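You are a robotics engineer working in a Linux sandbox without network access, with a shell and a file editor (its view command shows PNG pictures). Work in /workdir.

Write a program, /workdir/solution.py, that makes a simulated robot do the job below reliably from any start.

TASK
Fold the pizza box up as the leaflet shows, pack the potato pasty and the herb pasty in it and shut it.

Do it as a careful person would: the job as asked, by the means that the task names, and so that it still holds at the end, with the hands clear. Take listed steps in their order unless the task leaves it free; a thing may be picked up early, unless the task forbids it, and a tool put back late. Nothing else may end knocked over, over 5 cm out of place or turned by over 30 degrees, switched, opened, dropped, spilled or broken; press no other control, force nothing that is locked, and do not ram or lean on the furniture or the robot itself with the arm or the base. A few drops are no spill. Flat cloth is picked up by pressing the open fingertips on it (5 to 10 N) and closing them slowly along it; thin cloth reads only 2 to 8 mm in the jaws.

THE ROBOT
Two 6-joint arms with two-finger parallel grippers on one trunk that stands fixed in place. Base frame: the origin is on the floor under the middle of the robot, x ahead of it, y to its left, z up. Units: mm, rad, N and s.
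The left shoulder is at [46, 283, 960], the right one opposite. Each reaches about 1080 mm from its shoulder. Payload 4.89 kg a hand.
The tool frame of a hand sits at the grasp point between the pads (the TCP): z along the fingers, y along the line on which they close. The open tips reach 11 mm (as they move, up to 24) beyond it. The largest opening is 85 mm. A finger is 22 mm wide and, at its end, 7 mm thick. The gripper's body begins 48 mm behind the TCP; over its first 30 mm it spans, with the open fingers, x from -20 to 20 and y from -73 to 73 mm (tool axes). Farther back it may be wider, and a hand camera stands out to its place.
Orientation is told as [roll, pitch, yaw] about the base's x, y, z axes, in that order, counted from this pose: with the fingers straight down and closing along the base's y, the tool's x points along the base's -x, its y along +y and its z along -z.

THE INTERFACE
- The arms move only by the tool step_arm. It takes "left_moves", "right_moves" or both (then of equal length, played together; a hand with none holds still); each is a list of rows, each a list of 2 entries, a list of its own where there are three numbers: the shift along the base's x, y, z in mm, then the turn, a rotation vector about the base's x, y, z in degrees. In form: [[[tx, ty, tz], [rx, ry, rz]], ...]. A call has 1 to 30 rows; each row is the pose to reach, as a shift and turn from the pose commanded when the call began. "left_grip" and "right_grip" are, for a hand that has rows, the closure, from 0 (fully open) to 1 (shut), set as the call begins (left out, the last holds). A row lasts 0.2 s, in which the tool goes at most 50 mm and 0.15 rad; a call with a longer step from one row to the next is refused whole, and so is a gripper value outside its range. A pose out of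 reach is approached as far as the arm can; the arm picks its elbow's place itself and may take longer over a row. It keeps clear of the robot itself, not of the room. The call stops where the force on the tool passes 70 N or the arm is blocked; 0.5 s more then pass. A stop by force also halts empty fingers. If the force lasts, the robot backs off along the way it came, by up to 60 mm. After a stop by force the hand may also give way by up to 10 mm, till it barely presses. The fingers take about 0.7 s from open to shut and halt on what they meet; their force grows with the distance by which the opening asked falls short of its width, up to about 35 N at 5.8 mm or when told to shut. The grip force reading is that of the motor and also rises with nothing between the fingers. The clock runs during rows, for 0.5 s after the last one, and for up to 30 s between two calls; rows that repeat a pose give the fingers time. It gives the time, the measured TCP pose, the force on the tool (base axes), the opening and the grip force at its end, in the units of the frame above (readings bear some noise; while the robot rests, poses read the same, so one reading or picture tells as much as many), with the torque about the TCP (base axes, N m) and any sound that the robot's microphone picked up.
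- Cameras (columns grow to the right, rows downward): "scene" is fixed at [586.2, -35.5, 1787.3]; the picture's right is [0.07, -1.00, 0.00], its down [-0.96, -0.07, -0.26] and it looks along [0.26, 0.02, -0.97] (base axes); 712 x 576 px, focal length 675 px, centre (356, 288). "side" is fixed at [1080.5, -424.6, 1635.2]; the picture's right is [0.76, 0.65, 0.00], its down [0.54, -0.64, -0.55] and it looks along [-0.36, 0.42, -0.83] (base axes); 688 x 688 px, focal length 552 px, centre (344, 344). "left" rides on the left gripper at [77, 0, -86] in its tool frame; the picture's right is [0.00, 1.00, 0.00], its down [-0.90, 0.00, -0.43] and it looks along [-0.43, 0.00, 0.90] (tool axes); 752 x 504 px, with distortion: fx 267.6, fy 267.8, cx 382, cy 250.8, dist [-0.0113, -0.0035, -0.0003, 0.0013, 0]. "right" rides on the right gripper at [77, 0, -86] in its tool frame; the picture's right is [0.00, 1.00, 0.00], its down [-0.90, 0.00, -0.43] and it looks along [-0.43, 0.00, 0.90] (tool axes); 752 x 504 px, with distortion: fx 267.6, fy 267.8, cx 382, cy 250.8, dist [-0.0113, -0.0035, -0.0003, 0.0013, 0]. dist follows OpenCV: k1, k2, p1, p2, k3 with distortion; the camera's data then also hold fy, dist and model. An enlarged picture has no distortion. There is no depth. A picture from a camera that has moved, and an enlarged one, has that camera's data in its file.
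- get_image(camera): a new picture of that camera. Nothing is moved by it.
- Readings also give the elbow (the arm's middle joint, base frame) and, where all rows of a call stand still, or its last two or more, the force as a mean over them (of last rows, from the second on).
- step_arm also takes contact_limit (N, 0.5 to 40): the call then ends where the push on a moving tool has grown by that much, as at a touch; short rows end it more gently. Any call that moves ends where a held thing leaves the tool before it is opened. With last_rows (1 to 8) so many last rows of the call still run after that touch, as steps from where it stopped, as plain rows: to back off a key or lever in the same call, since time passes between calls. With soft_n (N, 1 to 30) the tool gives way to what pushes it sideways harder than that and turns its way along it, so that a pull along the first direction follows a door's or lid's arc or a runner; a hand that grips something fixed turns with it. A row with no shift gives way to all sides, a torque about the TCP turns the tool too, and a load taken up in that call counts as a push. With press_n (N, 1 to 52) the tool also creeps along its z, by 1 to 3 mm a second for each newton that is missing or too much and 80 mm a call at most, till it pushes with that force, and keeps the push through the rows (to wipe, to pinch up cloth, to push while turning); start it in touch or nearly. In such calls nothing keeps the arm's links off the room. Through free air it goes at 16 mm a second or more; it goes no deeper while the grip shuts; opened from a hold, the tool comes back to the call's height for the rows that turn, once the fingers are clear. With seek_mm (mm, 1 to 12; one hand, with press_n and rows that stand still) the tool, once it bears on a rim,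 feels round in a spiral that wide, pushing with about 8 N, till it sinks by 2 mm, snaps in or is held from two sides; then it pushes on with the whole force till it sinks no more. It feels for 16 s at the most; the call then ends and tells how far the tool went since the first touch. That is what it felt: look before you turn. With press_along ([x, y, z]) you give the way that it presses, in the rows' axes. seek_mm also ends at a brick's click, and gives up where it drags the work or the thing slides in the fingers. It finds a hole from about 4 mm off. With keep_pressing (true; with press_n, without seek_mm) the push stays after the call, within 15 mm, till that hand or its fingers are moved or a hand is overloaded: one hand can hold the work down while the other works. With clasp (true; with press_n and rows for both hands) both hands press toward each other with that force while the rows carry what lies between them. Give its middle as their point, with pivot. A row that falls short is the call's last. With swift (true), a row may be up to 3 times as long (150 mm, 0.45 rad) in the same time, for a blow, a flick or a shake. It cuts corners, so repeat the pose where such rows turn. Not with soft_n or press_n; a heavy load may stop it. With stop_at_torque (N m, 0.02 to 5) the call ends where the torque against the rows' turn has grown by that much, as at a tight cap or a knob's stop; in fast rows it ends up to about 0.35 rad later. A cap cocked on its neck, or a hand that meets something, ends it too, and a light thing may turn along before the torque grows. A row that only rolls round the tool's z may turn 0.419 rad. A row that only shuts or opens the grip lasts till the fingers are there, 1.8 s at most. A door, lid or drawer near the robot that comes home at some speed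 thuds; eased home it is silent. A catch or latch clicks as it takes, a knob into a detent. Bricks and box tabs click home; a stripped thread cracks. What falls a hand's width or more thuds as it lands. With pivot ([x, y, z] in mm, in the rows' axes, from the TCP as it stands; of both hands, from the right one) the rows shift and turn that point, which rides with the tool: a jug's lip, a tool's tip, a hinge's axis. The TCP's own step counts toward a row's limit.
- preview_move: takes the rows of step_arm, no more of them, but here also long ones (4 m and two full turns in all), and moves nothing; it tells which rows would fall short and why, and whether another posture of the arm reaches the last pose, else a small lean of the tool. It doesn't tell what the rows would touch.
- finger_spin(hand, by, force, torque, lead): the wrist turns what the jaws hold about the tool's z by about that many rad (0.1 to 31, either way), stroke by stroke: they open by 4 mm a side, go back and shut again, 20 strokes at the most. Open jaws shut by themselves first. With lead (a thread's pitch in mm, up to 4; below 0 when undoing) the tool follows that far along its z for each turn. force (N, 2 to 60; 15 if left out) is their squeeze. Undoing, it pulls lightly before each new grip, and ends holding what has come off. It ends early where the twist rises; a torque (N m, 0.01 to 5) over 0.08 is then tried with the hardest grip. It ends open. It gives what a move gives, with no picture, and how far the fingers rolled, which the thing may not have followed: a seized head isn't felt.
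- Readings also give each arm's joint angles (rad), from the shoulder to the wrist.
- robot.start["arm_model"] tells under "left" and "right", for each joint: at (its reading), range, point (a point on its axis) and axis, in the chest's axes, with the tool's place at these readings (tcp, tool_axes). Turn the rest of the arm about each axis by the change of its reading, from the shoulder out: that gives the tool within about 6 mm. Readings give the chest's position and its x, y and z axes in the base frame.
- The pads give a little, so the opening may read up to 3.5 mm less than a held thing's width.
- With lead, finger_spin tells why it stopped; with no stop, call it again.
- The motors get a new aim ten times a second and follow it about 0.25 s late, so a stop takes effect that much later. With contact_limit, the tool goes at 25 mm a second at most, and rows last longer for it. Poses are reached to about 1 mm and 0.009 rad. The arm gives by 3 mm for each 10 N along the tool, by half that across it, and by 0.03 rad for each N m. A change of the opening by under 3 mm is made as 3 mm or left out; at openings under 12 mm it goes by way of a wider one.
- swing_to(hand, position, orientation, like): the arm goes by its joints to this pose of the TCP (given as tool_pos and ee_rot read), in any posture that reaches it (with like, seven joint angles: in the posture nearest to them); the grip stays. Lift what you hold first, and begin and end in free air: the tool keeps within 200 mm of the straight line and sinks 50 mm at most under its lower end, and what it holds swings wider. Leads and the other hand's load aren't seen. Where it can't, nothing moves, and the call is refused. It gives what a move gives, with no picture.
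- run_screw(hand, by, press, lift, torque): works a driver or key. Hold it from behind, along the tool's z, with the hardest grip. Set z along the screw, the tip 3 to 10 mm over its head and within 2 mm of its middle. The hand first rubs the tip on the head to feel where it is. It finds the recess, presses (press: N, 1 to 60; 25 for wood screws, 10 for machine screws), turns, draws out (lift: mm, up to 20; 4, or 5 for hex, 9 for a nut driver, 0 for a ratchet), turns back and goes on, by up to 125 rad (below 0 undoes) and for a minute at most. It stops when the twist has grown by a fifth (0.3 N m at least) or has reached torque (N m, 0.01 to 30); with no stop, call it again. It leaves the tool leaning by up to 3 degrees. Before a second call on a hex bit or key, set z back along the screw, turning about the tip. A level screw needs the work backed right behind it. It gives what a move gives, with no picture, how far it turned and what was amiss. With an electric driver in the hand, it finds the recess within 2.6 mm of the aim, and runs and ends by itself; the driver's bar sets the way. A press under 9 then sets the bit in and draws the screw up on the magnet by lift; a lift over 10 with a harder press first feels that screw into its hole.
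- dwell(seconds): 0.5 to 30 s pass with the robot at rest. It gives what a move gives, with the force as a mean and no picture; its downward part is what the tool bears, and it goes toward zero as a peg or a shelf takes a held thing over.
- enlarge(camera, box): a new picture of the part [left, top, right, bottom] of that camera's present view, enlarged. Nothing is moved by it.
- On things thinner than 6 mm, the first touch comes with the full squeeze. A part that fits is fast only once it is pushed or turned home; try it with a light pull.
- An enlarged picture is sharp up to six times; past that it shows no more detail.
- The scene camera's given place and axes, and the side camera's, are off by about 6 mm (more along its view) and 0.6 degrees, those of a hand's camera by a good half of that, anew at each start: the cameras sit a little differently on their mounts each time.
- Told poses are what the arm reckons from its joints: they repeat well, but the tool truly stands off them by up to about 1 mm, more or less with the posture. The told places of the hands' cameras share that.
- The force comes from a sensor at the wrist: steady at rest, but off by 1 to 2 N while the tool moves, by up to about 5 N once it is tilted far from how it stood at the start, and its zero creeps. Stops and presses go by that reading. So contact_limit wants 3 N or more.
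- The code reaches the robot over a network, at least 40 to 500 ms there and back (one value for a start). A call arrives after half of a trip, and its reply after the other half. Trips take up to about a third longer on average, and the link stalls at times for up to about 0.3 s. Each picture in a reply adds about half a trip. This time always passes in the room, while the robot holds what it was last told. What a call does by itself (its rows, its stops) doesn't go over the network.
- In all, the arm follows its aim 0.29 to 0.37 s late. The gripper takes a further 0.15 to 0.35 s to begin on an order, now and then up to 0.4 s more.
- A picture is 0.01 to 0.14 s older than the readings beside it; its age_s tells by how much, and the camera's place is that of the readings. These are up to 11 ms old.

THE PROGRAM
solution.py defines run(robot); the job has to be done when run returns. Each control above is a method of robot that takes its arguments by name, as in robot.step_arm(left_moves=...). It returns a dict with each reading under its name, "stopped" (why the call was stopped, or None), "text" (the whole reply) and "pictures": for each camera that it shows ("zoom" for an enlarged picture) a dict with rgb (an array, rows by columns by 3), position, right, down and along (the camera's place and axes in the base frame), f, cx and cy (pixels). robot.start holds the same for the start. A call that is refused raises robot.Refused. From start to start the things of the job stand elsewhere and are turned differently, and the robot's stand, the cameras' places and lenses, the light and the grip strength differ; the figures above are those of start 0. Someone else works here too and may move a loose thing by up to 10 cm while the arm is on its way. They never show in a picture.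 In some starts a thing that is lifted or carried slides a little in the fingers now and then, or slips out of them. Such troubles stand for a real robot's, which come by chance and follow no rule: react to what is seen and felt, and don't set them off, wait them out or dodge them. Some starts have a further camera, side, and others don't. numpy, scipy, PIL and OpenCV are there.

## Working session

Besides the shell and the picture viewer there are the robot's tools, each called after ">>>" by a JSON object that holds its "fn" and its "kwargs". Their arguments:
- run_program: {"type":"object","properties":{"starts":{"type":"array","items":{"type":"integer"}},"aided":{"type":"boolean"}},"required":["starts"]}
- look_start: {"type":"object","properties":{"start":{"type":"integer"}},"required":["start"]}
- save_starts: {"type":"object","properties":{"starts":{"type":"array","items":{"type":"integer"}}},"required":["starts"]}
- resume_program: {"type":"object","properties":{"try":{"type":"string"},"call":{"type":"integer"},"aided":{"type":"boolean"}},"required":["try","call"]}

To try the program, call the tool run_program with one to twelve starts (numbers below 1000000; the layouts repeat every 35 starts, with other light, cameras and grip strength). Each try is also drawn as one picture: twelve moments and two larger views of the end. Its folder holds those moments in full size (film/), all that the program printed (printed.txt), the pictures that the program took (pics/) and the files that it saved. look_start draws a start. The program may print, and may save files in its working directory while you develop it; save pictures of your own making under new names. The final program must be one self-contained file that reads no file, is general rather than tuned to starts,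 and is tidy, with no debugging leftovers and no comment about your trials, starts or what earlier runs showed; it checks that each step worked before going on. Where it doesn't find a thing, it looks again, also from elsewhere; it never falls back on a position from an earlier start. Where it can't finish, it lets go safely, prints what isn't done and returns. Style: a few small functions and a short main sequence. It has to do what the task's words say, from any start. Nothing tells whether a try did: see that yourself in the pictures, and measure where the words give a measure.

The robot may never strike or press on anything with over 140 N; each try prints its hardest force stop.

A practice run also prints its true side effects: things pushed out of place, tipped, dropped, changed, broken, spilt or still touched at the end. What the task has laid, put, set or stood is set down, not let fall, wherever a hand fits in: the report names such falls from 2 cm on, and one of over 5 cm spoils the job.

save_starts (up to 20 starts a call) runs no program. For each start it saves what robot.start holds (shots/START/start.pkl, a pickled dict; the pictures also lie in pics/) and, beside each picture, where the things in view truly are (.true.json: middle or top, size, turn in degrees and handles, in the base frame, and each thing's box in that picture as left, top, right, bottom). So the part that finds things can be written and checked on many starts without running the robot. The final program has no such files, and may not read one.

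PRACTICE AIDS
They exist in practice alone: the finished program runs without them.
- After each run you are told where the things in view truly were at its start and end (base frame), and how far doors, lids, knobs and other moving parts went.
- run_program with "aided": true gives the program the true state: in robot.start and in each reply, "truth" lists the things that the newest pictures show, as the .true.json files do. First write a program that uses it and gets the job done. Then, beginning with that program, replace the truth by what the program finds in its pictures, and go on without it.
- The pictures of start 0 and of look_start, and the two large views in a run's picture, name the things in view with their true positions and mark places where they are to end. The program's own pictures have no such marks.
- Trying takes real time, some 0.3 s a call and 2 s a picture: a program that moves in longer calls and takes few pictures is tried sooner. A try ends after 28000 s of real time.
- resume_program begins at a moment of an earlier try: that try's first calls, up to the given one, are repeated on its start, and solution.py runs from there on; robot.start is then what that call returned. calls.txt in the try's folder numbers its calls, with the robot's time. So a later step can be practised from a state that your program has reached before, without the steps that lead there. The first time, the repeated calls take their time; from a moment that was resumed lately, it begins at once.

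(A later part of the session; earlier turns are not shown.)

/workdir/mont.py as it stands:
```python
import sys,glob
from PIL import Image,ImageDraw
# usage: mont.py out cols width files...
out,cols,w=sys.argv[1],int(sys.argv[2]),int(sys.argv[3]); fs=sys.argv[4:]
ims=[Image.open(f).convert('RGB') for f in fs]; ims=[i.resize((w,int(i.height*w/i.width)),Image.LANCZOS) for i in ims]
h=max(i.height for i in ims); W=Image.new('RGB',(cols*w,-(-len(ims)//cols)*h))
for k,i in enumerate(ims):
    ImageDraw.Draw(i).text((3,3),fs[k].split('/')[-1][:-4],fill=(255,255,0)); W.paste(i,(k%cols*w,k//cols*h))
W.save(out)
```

View /tmp/end056.png

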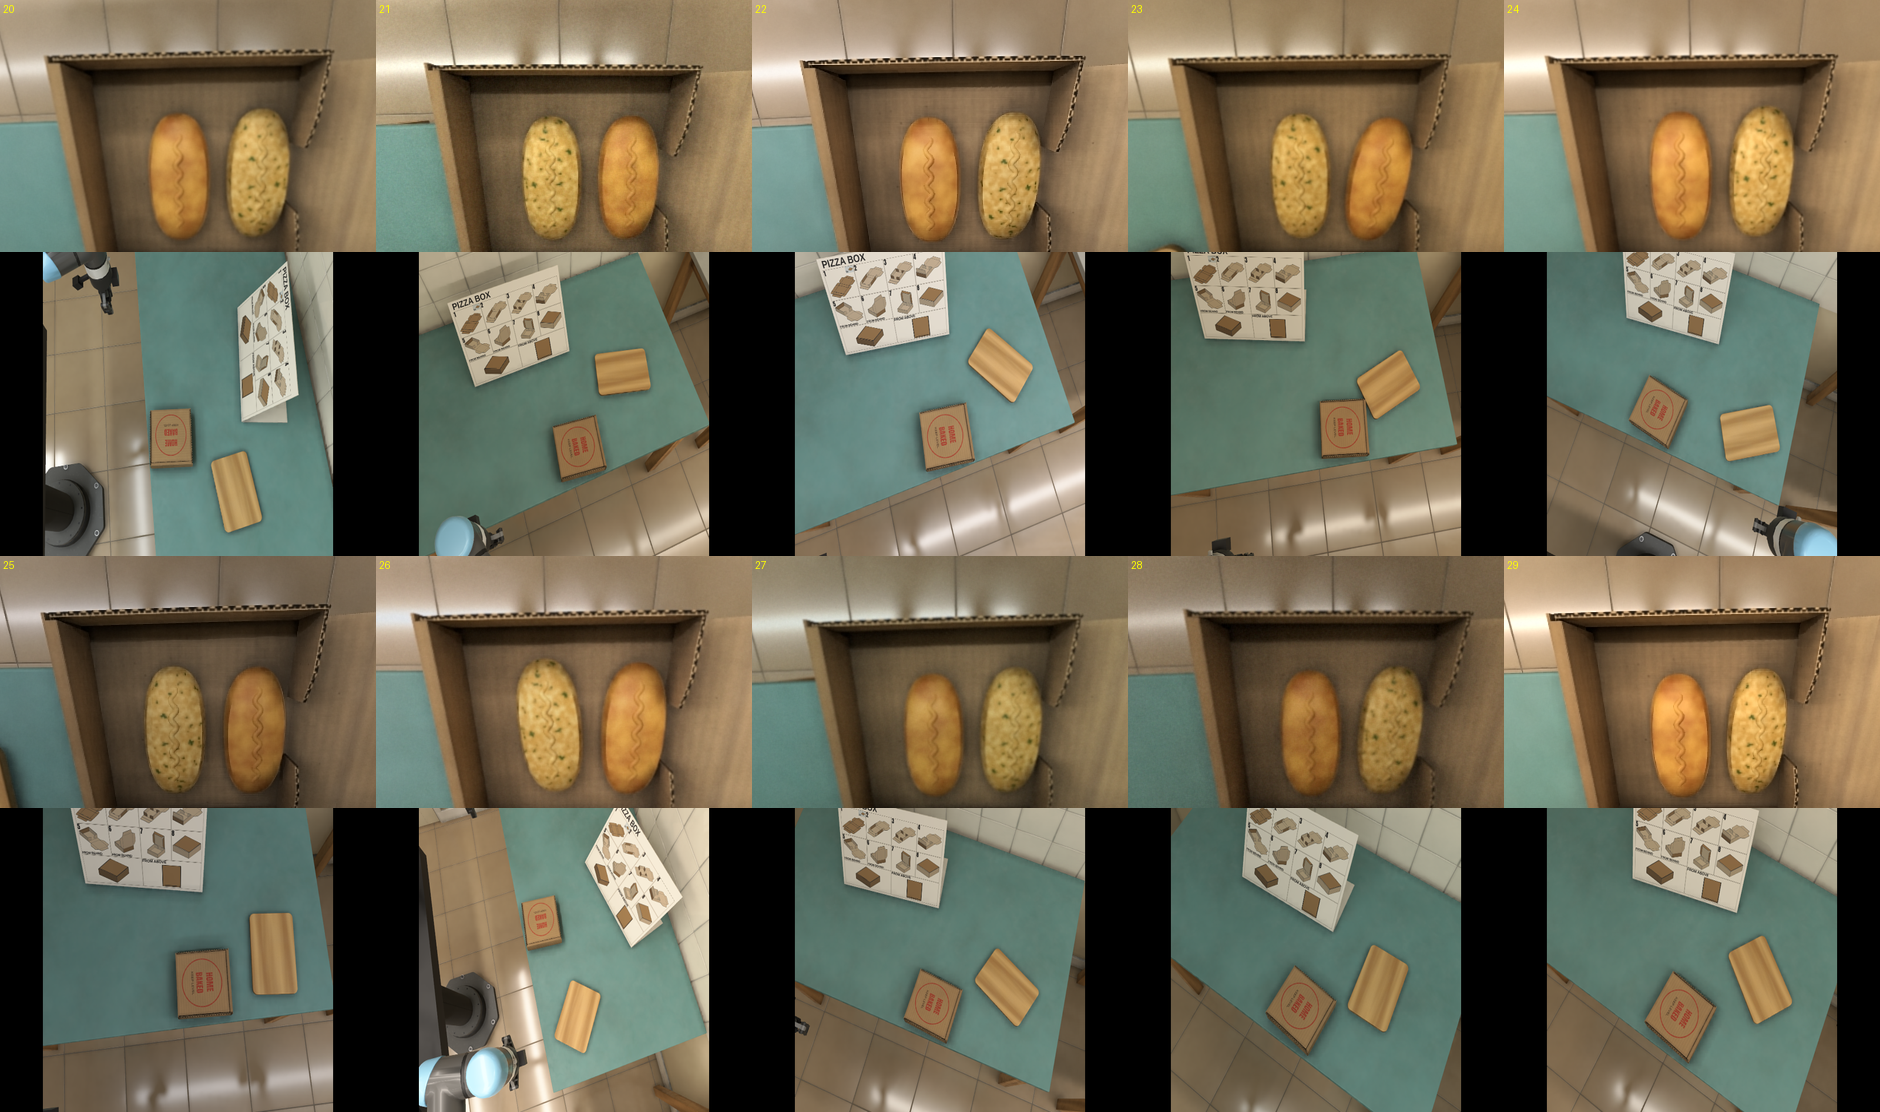

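View /tmp/s21.png

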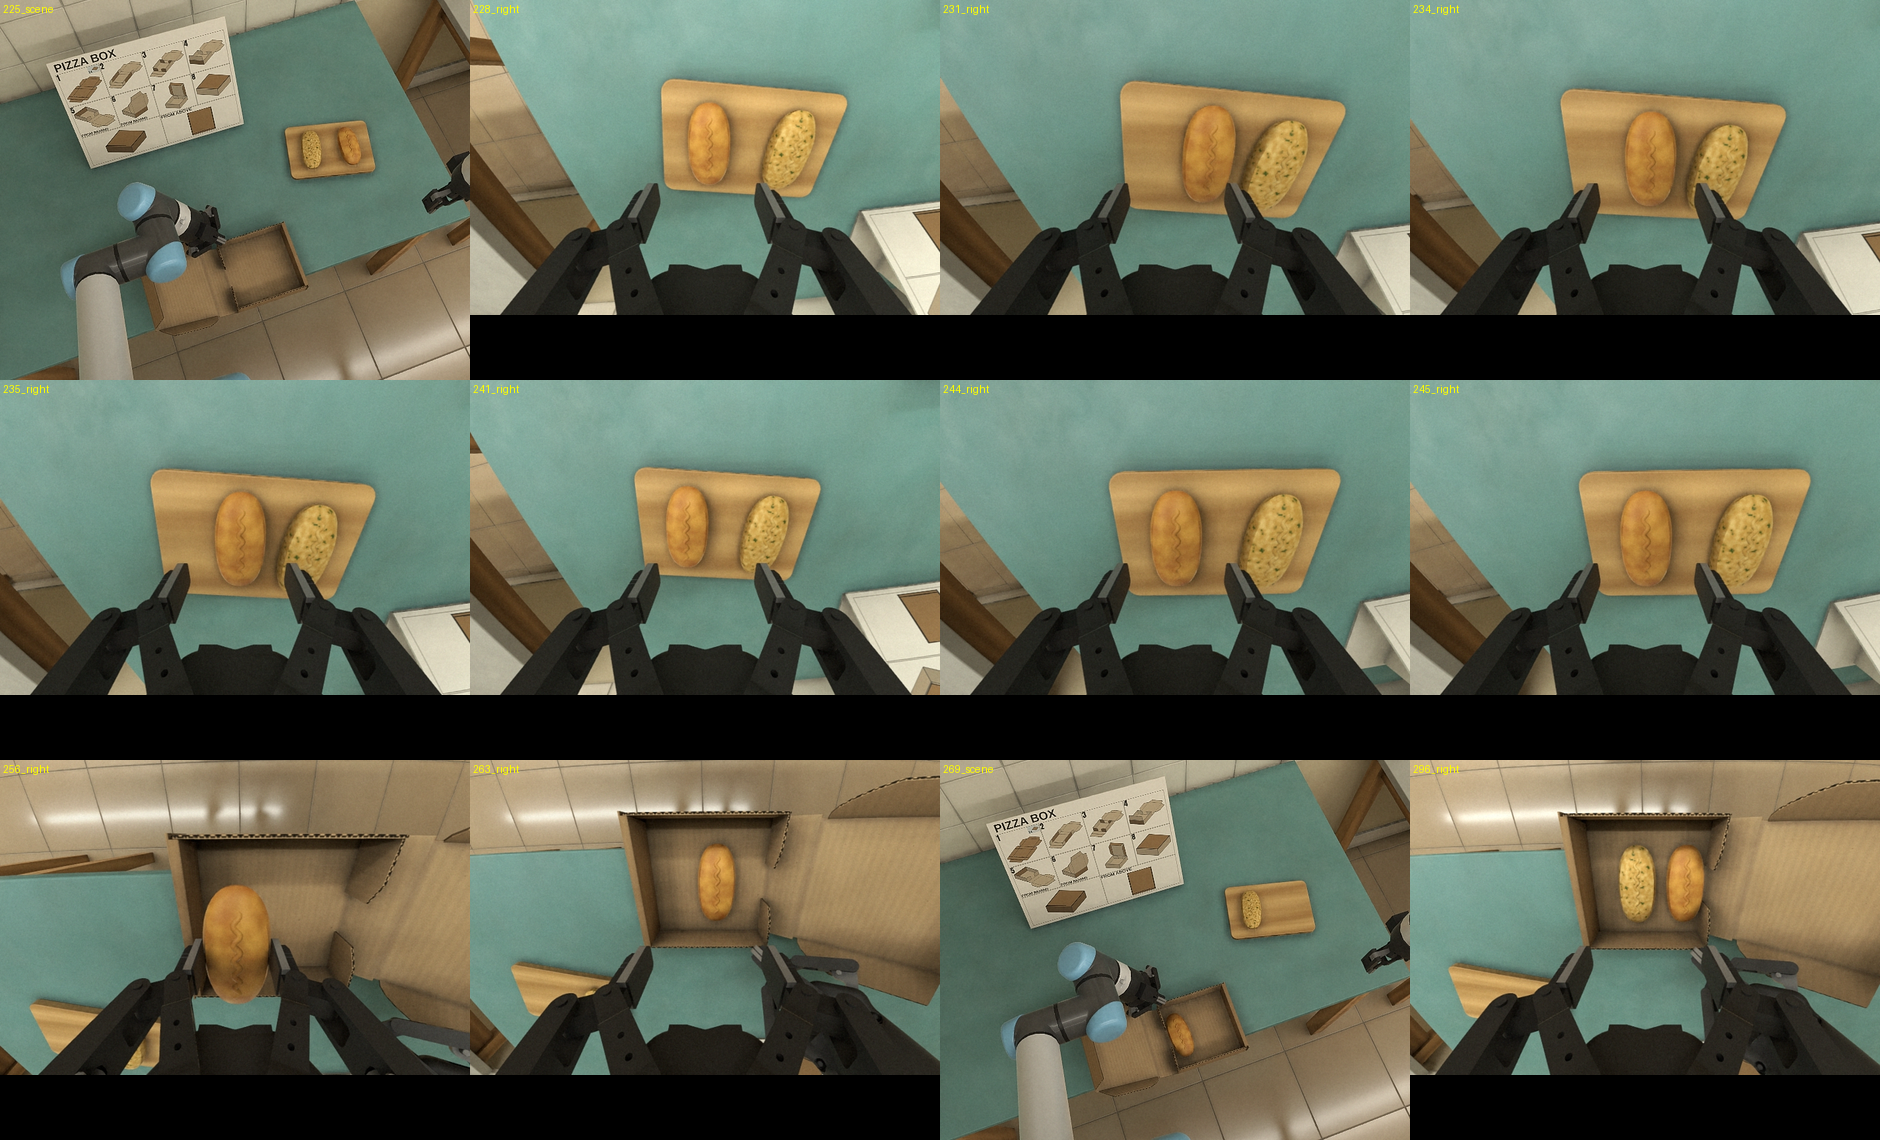

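```bash
cd /workdir; for d in runs/055_*; do echo $d $(ls $d/pics | grep png | grep -v '^000' | awk -F_ '$1>200' | sed 's/.png//;s/_right//' | tr '\n' ' '); done; python3 mont.py /tmp/s2829.png 5 376 runs/056_start28/pics/{257_scene,267_right,277_right,286_right,289_right,290_right,305_right}.png runs/056_start29/pics/{233_right,251_right,264_scene,270_right,276_right,286_right,290_right,302_right}.png;  python3 mont.py /tmp/s74.png 6 313 $(ls runs/055_start74/pics/*.png | awk -F/ '{split($4,a,"_"); if (a[1]>200) print}')
```

```text
runs/055_start43 219_scene 222 225 226 242 248 255_scene 262 269 270 283 289
runs/055_start45 230_scene 235 240 241 249 256 262_scene 268 274 286 292 293 303 310
runs/055_start52 223_left 271_scene 274 277 278 289 296 302_scene 305 308 309 319 326
runs/055_start70 218_scene 221 224 225 236 242 248_scene 252 255 256 276 282
runs/055_start73 235_scene 238 241 242 252 259 265_scene 268 271 272 282 289
runs/055_start74 227_scene 230 233 234 250 253 254 276 278_scene 281 284 285 304 310 317_scene 323 329 337 340 341 354 361
runs/055_start77 218_scene 221 224 225 238 244 251_scene 257 263 271 275 276 292 294_scene 297 300 301 314 320
runs/055_start78 221_scene 224 227 228 247 254 260_scene 267 274 275 286 292
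runs/055_start79 218_scene 221 224 225 238 244 251_scene 254 257 258 273 279
runs/055_start80 231_scene 236 241 242 253 259 265_scene 271 277 291 297 298 308 315
runs/055_start85 232_scene 235 238 239 249 256 262_scene 272 282 290 293 294 308 315
runs/055_start86 226_scene 229 232 233 246 252 259_scene 262 265 266 280 283 284 294 301
```

View /tmp/s2829.png

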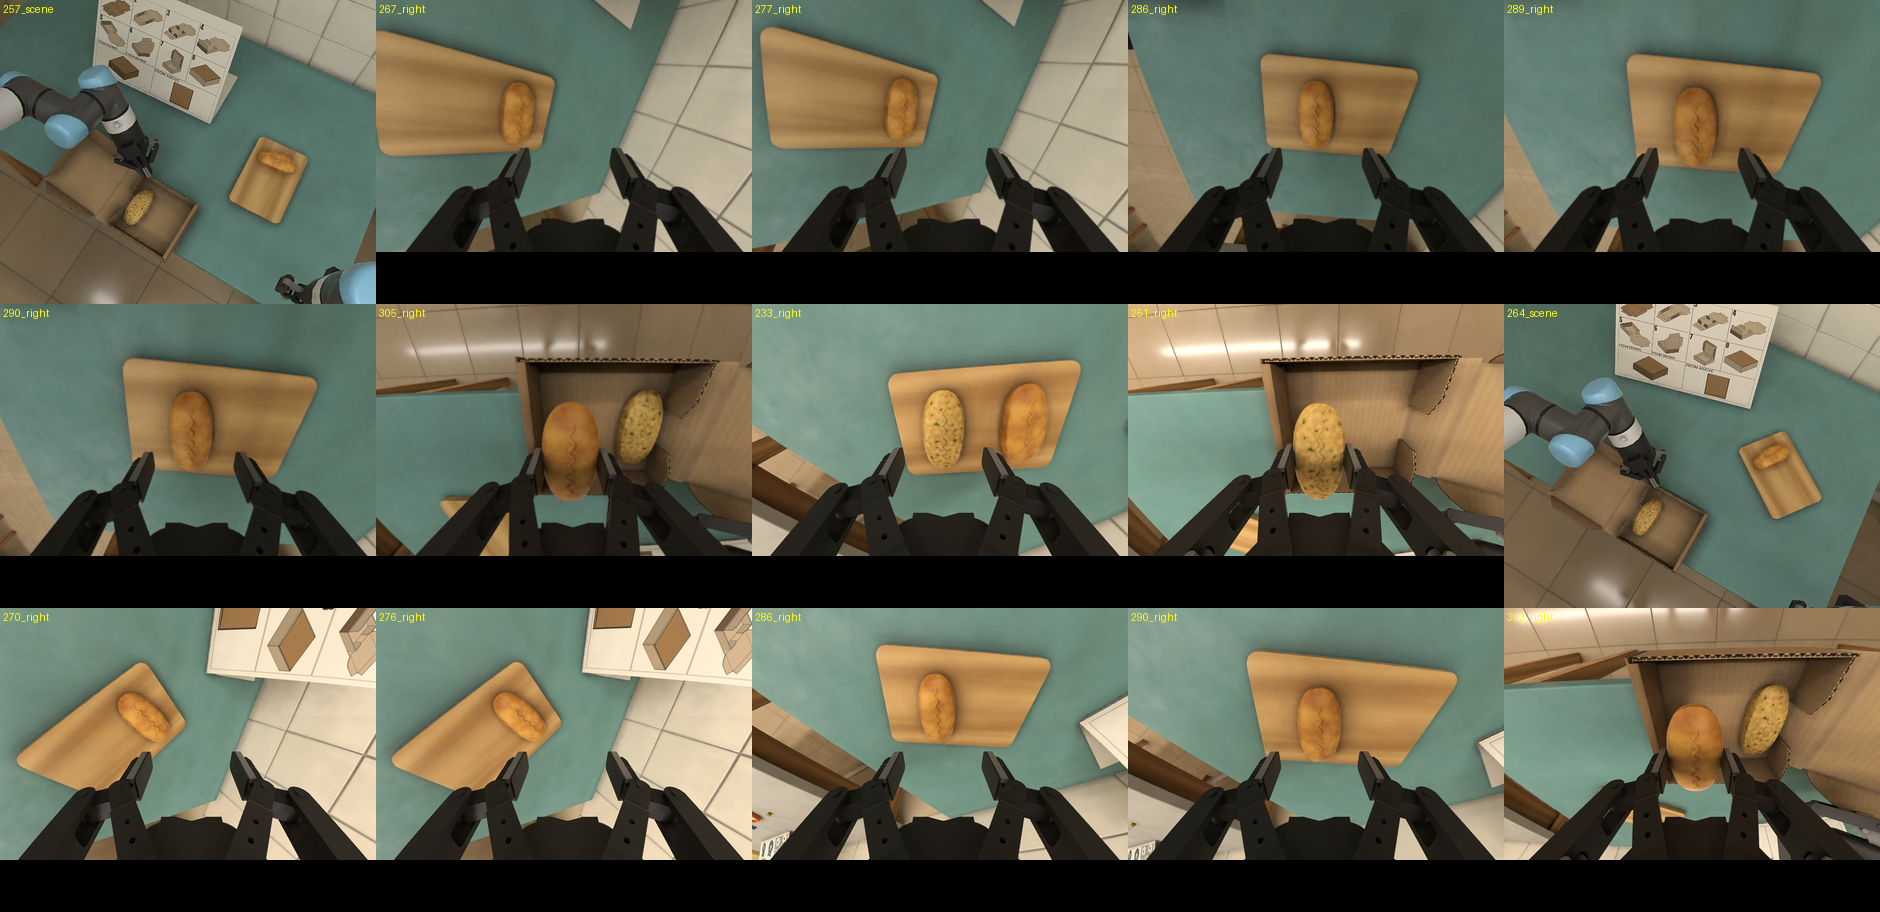

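View /tmp/s74.png

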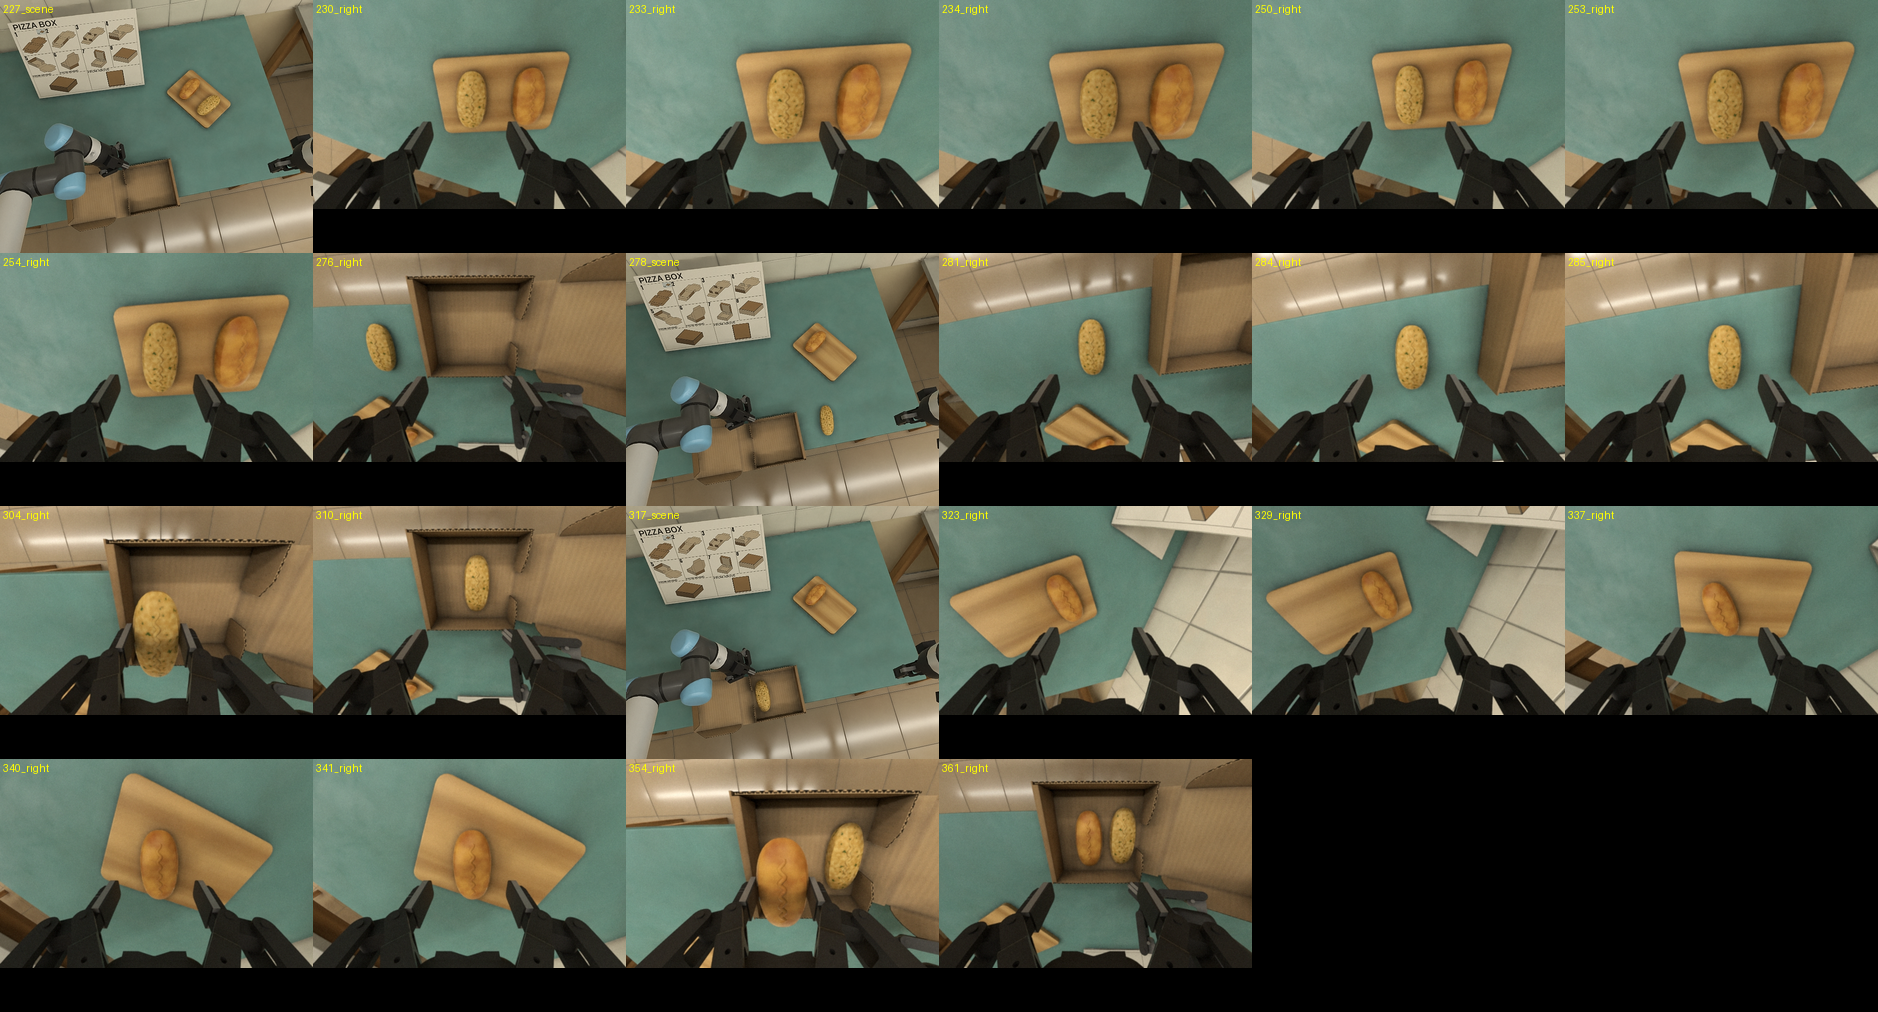

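```bash
cd /workdir; python3 mont.py /tmp/s7786.png 5 376 runs/055_start77/pics/{275_right,276_right,292_right,294_scene,297_right,300_right,314_right,320_right}.png runs/055_start86/pics/{265_right,266_right,280_right,283_right,284_right,294_right,301_right}.png; cmp solution.py dev/final_055.py && echo same
```

```text
same
```

View /tmp/s7786.png

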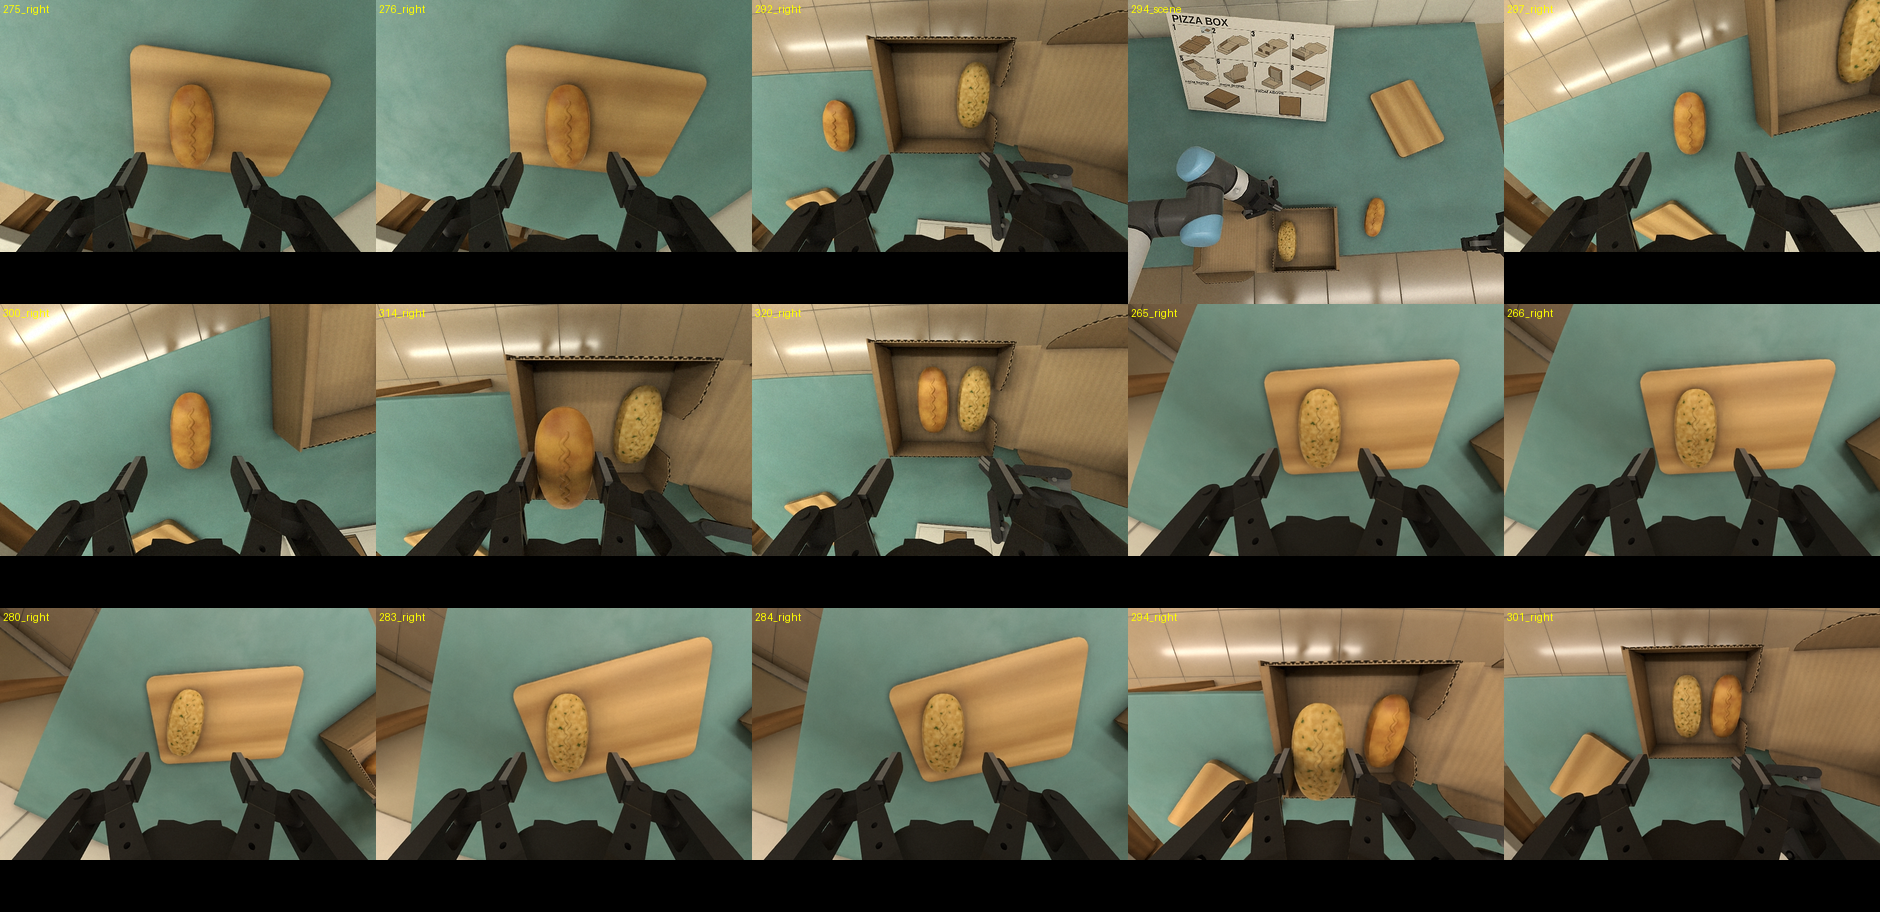

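>>> {"fn": "run_program", "kwargs": {"starts": [30,31,32,33,34]}}

```text
start 30: the program ran to its end; ended at 577 s after 272 calls; force stops 0; side effects: none; picture: runs/057_start30/film.png
truly, at the start (base frame, mm): pizza box middle [811.0, 26.0, 741.0], turned -6.0 degrees; potato pasty middle [873.0, -340.0, 763.0], turned 22.0 degrees; pizza box inside top [811.0, 28.0, 743.0], turned -6.0 degrees; herb pasty middle [843.0, -245.0, 763.0], turned 13.0 degrees; pizza box left back ear middle [717.0, 148.0, 741.0], turned to 0.0 degrees (shut 90.0, open 0.0); pizza box left lid wing middle [739.0, 256.0, 741.0], turned to 0.0 degrees (shut 90.0, open 0.0); pizza box left side middle [706.0, 37.0, 741.0], turned to 0.0 degrees (shut 90.0, open 0.0); pizza box lid middle [834.0, 242.0, 741.0], turned to 0.0 degrees (shut 90.0, open 0.0); pizza box back wall middle [823.0, 137.0, 741.0], turned to -0.0 degrees (shut 90.0, open 0.0); cooling board middle [858.0, -292.0, 746.0], turned 17.0 degrees; pizza box lid flap middle [844.0, 343.0, 741.0], turned to 0.0 degrees (shut 90.0, open 0.0); pizza box left front ear middle [694.0, -74.0, 741.0], turned to -0.0 degrees (shut 90.0, open 0.0); pizza box right lid wing middle [930.0, 236.0, 741.0], turned to 0.0 degrees (shut 90.0, open 0.0); pizza box right back ear middle [928.0, 125.0, 741.0], turned to 0.0 degrees (shut 90.0, open 0.0); pizza box inner wall middle [794.0, -139.0, 741.0], turned to 0.0 degrees (shut 90.0, open 0.0); pizza box front wall middle [800.0, -84.0, 741.0], turned to -0.0 degrees (shut 90.0, open 0.0)
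truly, at the end (base frame, mm): pizza box middle [682.0, 90.0, 741.0], turned -3.0 degrees; potato pasty middle [687.0, 77.0, 754.0], turned -4.0 degrees; pizza box inside top [682.0, 91.0, 743.0], turned -3.0 degrees; herb pasty middle [685.0, 144.0, 754.0], turned 3.0 degrees; pizza box left back ear middle [633.0, 175.0, 766.0], turned to 92.1 degrees (shut 90.0, open 0.0); pizza box back wall middle [687.0, 176.0, 766.0], turned to 90.5 degrees (shut 90.0, open 0.0); pizza box left lid wing middle [605.0, 95.0, 771.0], turned to 87.8 degrees (shut 90.0, open 0.0); pizza box right back ear middle [740.0, 170.0, 765.0], turned to 90.1 degrees (shut 90.0, open 0.0); pizza box left side middle [601.0, 94.0, 766.0], turned to 89.6 degrees (shut 90.0, open 0.0)
truly, parts that move: pizza box left back ear turns from 90 (shut) to 0 (open) degrees: 0 at the start, -2.5 to 161.5 on the way, 92.1 at the end; pizza box left lid wing turns from 90 (shut) to 0 (open) degrees: 0 at the start, 0 to 97.5 on the way, 87.8 at the end; pizza box left side turns from 90 (shut) to 0 (open) degrees: 0 at the start, 0 to 135.7 on the way, 89.6 at the end; pizza box lid turns from 90 (shut) to 0 (open) degrees: 0 at the start, -1 to 89.8 on the way, 89.8 at the end; pizza box back wall turns from 90 (shut) to 0 (open) degrees: -0 at the start, -0.2 to 90.5 on the way, 90.5 at the end; pizza box lid flap turns from 90 (shut) to 0 (open) degrees: 0 at the start, 0 to 167.2 on the way, 97.9 at the end; pizza box left front ear turns from 90 (shut) to 0 (open) degrees: -0 at the start, -2.6 to 159.2 on the way, 89.6 at the end; pizza box right lid wing turns from 90 (shut) to 0 (open) degrees: 0 at the start, 0 to 100.5 on the way, 88.1 at the end
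The box is folded, packed and shut.

start 31: the program ran to its end; ended at 576 s after 283 calls; force stops 0; side effects: none; picture: runs/057_start31/film.png
truly, at the start (base frame, mm): pizza box middle [723.0, 297.0, 741.0], turned -30.0 degrees; potato pasty middle [938.0, -77.0, 763.0], turned 66.0 degrees; pizza box inside top [724.0, 299.0, 743.0], turned -30.0 degrees; herb pasty middle [851.0, -28.0, 763.0], turned 57.0 degrees; pizza box left front ear middle [575.0, 254.0, 741.0], turned to -0.0 degrees (shut 90.0, open 0.0); pizza box left side middle [632.0, 351.0, 741.0], turned to 0.0 degrees (shut 90.0, open 0.0); pizza box front wall middle [667.0, 201.0, 741.0], turned to -0.0 degrees (shut 90.0, open 0.0); pizza box wall top middle [653.0, 177.0, 741.0], turned to -0.0 degrees (shut 90.0, open 0.0); pizza box inner wall middle [639.0, 153.0, 741.0], turned to 0.0 degrees (shut 90.0, open 0.0); pizza box left back ear middle [688.0, 446.0, 741.0], turned to 0.0 degrees (shut 90.0, open 0.0); pizza box back wall middle [779.0, 393.0, 741.0], turned to -0.0 degrees (shut 90.0, open 0.0); pizza box right front ear middle [757.0, 146.0, 741.0], turned to -0.0 degrees (shut 90.0, open 0.0); pizza box right side middle [815.0, 243.0, 741.0], turned to 0.0 degrees (shut 90.0, open 0.0); pizza box left lid wing middle [752.0, 536.0, 741.0], turned to 0.0 degrees (shut 90.0, open 0.0); pizza box right back ear middle [871.0, 339.0, 741.0], turned to 0.0 degrees (shut 90.0, open 0.0); pizza box lid middle [833.0, 484.0, 741.0], turned to 0.0 degrees (shut 90.0, open 0.0)
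truly, at the end (base frame, mm): pizza box middle [680.0, 86.0, 741.0], turned -6.0 degrees; potato pasty middle [685.0, 71.0, 754.0], turned -10.0 degrees; pizza box inside top [680.0, 88.0, 743.0], turned -6.0 degrees; herb pasty middle [688.0, 143.0, 754.0], turned -5.0 degrees; pizza box left back ear middle [635.0, 174.0, 766.0], turned to 92.6 degrees (shut 90.0, open 0.0); pizza box back wall middle [689.0, 172.0, 766.0], turned to 90.5 degrees (shut 90.0, open 0.0); pizza box left lid wing middle [603.0, 96.0, 771.0], turned to 87.8 degrees (shut 90.0, open 0.0); pizza box left side middle [599.0, 95.0, 766.0], turned to 89.5 degrees (shut 90.0, open 0.0)
truly, parts that move: pizza box left front ear turns from 90 (shut) to 0 (open) degrees: -0 at the start, -4.5 to 158.4 on the way, 89.6 at the end; pizza box left side turns from 90 (shut) to 0 (open) degrees: 0 at the start, 0 to 136.7 on the way, 89.5 at the end; pizza box front wall turns from 90 (shut) to 0 (open) degrees: -0 at the start, -0 to 91.4 on the way, 89.4 at the end; pizza box wall top turns from 90 (shut) to 0 (open) degrees: -0 at the start, -0 to 95.1 on the way, 93.2 at the end; pizza box inner wall turns from 90 (shut) to 0 (open) degrees: 0 at the start, 0 to 111.1 on the way, 85.9 at the end; pizza box left back ear turns from 90 (shut) to 0 (open) degrees: 0 at the start, -4.5 to 159.3 on the way, 92.6 at the end; pizza box back wall turns from 90 (shut) to 0 (open) degrees: -0 at the start, -0.1 to 90.5 on the way, 90.5 at the end; pizza box right front ear turns from 90 (shut) to 0 (open) degrees: -0 at the start, -3.5 to 158.8 on the way, 89.6 at the end
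The box is folded, packed and shut.

start 32: the program ran to its end; ended at 555 s after 277 calls; force stops 0; side effects: none; picture: runs/057_start32/film.png
truly, at the start (base frame, mm): pizza box middle [838.0, 206.0, 741.0], turned 23.0 degrees; potato pasty middle [921.0, -65.0, 763.0], turned 169.0 degrees; pizza box inside top [837.0, 207.0, 743.0], turned 23.0 degrees; herb pasty middle [895.0, -161.0, 763.0], turned 160.0 degrees; pizza box left lid wing middle [663.0, 371.0, 741.0], turned to 0.0 degrees (shut 90.0, open 0.0); pizza box left back ear middle [697.0, 266.0, 741.0], turned to 0.0 degrees (shut 90.0, open 0.0); pizza box lid middle [753.0, 406.0, 741.0], turned to -0.0 degrees (shut 90.0, open 0.0); pizza box lid flap middle [713.0, 499.0, 741.0], turned to 0.0 degrees (shut 90.0, open 0.0); pizza box back wall middle [794.0, 308.0, 741.0], turned to -0.0 degrees (shut 90.0, open 0.0); pizza box right lid wing middle [840.0, 446.0, 741.0], turned to 0.0 degrees (shut 90.0, open 0.0); pizza box left side middle [740.0, 164.0, 741.0], turned to 0.0 degrees (shut 90.0, open 0.0); pizza box right back ear middle [892.0, 349.0, 741.0], turned to 0.0 degrees (shut 90.0, open 0.0); pizza box right side middle [936.0, 248.0, 741.0], turned to -0.0 degrees (shut 90.0, open 0.0); pizza box left front ear middle [785.0, 61.0, 741.0], turned to -0.0 degrees (shut 90.0, open 0.0); pizza box front wall middle [882.0, 103.0, 741.0], turned to -0.0 degrees (shut 90.0, open 0.0)
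truly, at the end (base frame, mm): pizza box middle [778.0, 90.0, 741.0], turned -3.0 degrees; potato pasty middle [784.0, 75.0, 754.0], turned 178.0 degrees; pizza box inside top [778.0, 91.0, 743.0], turned -3.0 degrees; herb pasty middle [783.0, 142.0, 754.0], turned 177.0 degrees; pizza box left back ear middle [727.0, 174.0, 766.0], turned to 92.1 degrees (shut 90.0, open 0.0)
truly, parts that move: pizza box left lid wing turns from 90 (shut) to 0 (open) degrees: 0 at the start, 0 to 98.4 on the way, 87.8 at the end; pizza box left back ear turns from 90 (shut) to 0 (open) degrees: 0 at the start, -2.6 to 161.1 on the way, 92.1 at the end; pizza box lid turns from 90 (shut) to 0 (open) degrees: -0 at the start, -1 to 91.2 on the way, 91.2 at the end; pizza box lid flap turns from 90 (shut) to 0 (open) degrees: 0 at the start, 0 to 168.4 on the way, 98.3 at the end; pizza box back wall turns from 90 (shut) to 0 (open) degrees: -0 at the start, -0 to 90.6 on the way, 90.5 at the end; pizza box right lid wing turns from 90 (shut) to 0 (open) degrees: 0 at the start, 0 to 100.9 on the way, 88 at the end; pizza box left side turns from 90 (shut) to 0 (open) degrees: 0 at the start, 0 to 135.7 on the way, 89.5 at the end; pizza box right back ear turns from 90 (shut) to 0 (open) degrees: 0 at the start, -4.3 to 158.9 on the way, 90.6 at the end
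The box is folded, packed and shut.

start 33: the program ran to its end; ended at 604 s after 276 calls; force stops 0; side effects: none; picture: runs/057_start33/film.png
truly, at the start (base frame, mm): pizza box middle [741.0, 120.0, 741.0], turned 14.0 degrees; potato pasty middle [862.0, -171.0, 763.0], turned -92.0 degrees; pizza box inside top [740.0, 122.0, 743.0], turned 14.0 degrees; herb pasty middle [961.0, -184.0, 763.0], turned -101.0 degrees; pizza box left lid wing middle [594.0, 311.0, 741.0], turned to 0.0 degrees (shut 90.0, open 0.0); pizza box lid middle [688.0, 331.0, 741.0], turned to 0.0 degrees (shut 90.0, open 0.0); pizza box left back ear middle [611.0, 202.0, 741.0], turned to 0.0 degrees (shut 90.0, open 0.0); pizza box back wall middle [714.0, 228.0, 741.0], turned to -0.0 degrees (shut 90.0, open 0.0); pizza box lid flap middle [663.0, 429.0, 741.0], turned to 0.0 degrees (shut 90.0, open 0.0); pizza box right lid wing middle [780.0, 357.0, 741.0], turned to 0.0 degrees (shut 90.0, open 0.0); pizza box right back ear middle [817.0, 253.0, 741.0], turned to 0.0 degrees (shut 90.0, open 0.0); pizza box left side middle [638.0, 95.0, 741.0], turned to 0.0 degrees (shut 90.0, open 0.0); pizza box left front ear middle [665.0, -14.0, 741.0], turned to -0.0 degrees (shut 90.0, open 0.0); pizza box inner wall middle [781.0, -41.0, 741.0], turned to 0.0 degrees (shut 90.0, open 0.0); pizza box wall top middle [774.0, -15.0, 741.0], turned to -0.0 degrees (shut 90.0, open 0.0); pizza box right side middle [844.0, 146.0, 741.0], turned to 0.0 degrees (shut 90.0, open 0.0)
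truly, at the end (base frame, mm): pizza box middle [684.0, 88.0, 741.0], turned -6.0 degrees; potato pasty middle [697.0, 144.0, 754.0], turned 176.0 degrees; pizza box inside top [685.0, 89.0, 743.0], turned -6.0 degrees; herb pasty middle [689.0, 72.0, 754.0], turned 171.0 degrees; pizza box left back ear middle [639.0, 175.0, 766.0], turned to 91.2 degrees (shut 90.0, open 0.0); pizza box back wall middle [693.0, 174.0, 766.0], turned to 90.5 degrees (shut 90.0, open 0.0); pizza box left lid wing middle [607.0, 97.0, 771.0], turned to 88.1 degrees (shut 90.0, open 0.0); pizza box left side middle [604.0, 96.0, 766.0], turned to 90.9 degrees (shut 90.0, open 0.0)
truly, parts that move: pizza box left lid wing turns from 90 (shut) to 0 (open) degrees: 0 at the start, 0 to 102.6 on the way, 88.1 at the end; pizza box lid turns from 90 (shut) to 0 (open) degrees: 0 at the start, -1 to 89.7 on the way, 89.7 at the end; pizza box left back ear turns from 90 (shut) to 0 (open) degrees: 0 at the start, -4.7 to 159.8 on the way, 91.2 at the end; pizza box back wall turns from 90 (shut) to 0 (open) degrees: -0 at the start, -0.1 to 90.6 on the way, 90.5 at the end; pizza box lid flap turns from 90 (shut) to 0 (open) degrees: 0 at the start, 0 to 169.1 on the way, 99.2 at the end; pizza box right lid wing turns from 90 (shut) to 0 (open) degrees: 0 at the start, 0 to 99.8 on the way, 87.8 at the end; pizza box right back ear turns from 90 (shut) to 0 (open) degrees: 0 at the start, -4.7 to 158.6 on the way, 90 at the end; pizza box left side turns from 90 (shut) to 0 (open) degrees: 0 at the start, 0 to 136.8 on the way, 90.9 at the end
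The box is folded, packed and shut.

start 34: the program ran to its end; ended at 21 s after 12 calls; force stops 0; side effects: none; picture: runs/057_start34/film.png
truly, at the start (base frame, mm): pizza box middle [815.0, 282.0, 741.0], turned 176.0 degrees; potato pasty middle [1001.0, -252.0, 763.0], turned 42.0 degrees; pizza box inside top [815.0, 280.0, 743.0], turned 176.0 degrees; herb pasty middle [941.0, -172.0, 763.0], turned 33.0 degrees; pizza box right side middle [709.0, 289.0, 741.0], turned to 0.0 degrees (shut 90.0, open 0.0); pizza box right front ear middle [717.0, 401.0, 741.0], turned to -0.0 degrees (shut 90.0, open 0.0); pizza box front wall middle [823.0, 393.0, 741.0], turned to -0.0 degrees (shut 90.0, open 0.0); pizza box wall top middle [825.0, 420.0, 741.0], turned to -0.0 degrees (shut 90.0, open 0.0); pizza box right back ear middle [702.0, 178.0, 741.0], turned to 0.0 degrees (shut 90.0, open 0.0); pizza box inner wall middle [827.0, 448.0, 741.0], turned to 0.0 degrees (shut 90.0, open 0.0); pizza box back wall middle [808.0, 171.0, 741.0], turned to -0.0 degrees (shut 90.0, open 0.0); pizza box left side middle [921.0, 274.0, 741.0], turned to 0.0 degrees (shut 90.0, open 0.0); pizza box left front ear middle [929.0, 387.0, 741.0], turned to -0.0 degrees (shut 90.0, open 0.0); pizza box right lid wing middle [705.0, 68.0, 741.0], turned to 0.0 degrees (shut 90.0, open 0.0); pizza box left back ear middle [914.0, 164.0, 741.0], turned to 0.0 degrees (shut 90.0, open 0.0); pizza box lid middle [801.0, 65.0, 741.0], turned to 0.0 degrees (shut 90.0, open 0.0)
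truly, at the end (base frame, mm): pizza box middle [815.0, 282.0, 741.0], turned 176.0 degrees; potato pasty middle [1001.0, -252.0, 763.0], turned 42.0 degrees; pizza box inside top [815.0, 280.0, 743.0], turned 176.0 degrees; herb pasty middle [941.0, -172.0, 763.0], turned 33.0 degrees; pizza box right front ear middle [717.0, 401.0, 741.0], turned to -0.0 degrees (shut 90.0, open 0.0); pizza box right side middle [709.0, 289.0, 741.0], turned to 0.0 degrees (shut 90.0, open 0.0); pizza box wall top middle [825.0, 420.0, 741.0], turned to -0.0 degrees (shut 90.0, open 0.0); pizza box inner wall middle [827.0, 448.0, 741.0], turned to 0.0 degrees (shut 90.0, open 0.0); pizza box front wall middle [823.0, 393.0, 741.0], turned to -0.0 degrees (shut 90.0, open 0.0); pizza box right back ear middle [702.0, 178.0, 741.0], turned to 0.0 degrees (shut 90.0, open 0.0)
truly, parts that move: pizza box right side turns from 90 (shut) to 0 (open) degrees: 0 at the start, 0 to 0 on the way, 0 at the end; pizza box right front ear turns from 90 (shut) to 0 (open) degrees: -0 at the start, -0 to -0 on the way, -0 at the end; pizza box front wall turns from 90 (shut) to 0 (open) degrees: -0 at the start, -0 to -0 on the way, -0 at the end; pizza box wall top turns from 90 (shut) to 0 (open) degrees: -0 at the start, -0 to -0 on the way, -0 at the end; pizza box right back ear turns from 90 (shut) to 0 (open) degrees: 0 at the start, 0 to 0 on the way, 0 at the end; pizza box inner wall turns from 90 (shut) to 0 (open) degrees: 0 at the start, 0 to 0 on the way, 0 at the end; pizza box back wall turns from 90 (shut) to 0 (open) degrees: -0 at the start, -0 to -0 on the way, -0 at the end; pizza box left side turns from 90 (shut) to 0 (open) degrees: 0 at the start, 0 to 0 on the way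, 0 at the end
Stopped, as a move was cut short: stopped in row 10 (left hand): the arm was blocked (hand on the other arm); the commanded pose is now the measured one. Not done: place blank, fold walls, fold front, raise back, fold lid, pack, shut lid, push onto table, park
```

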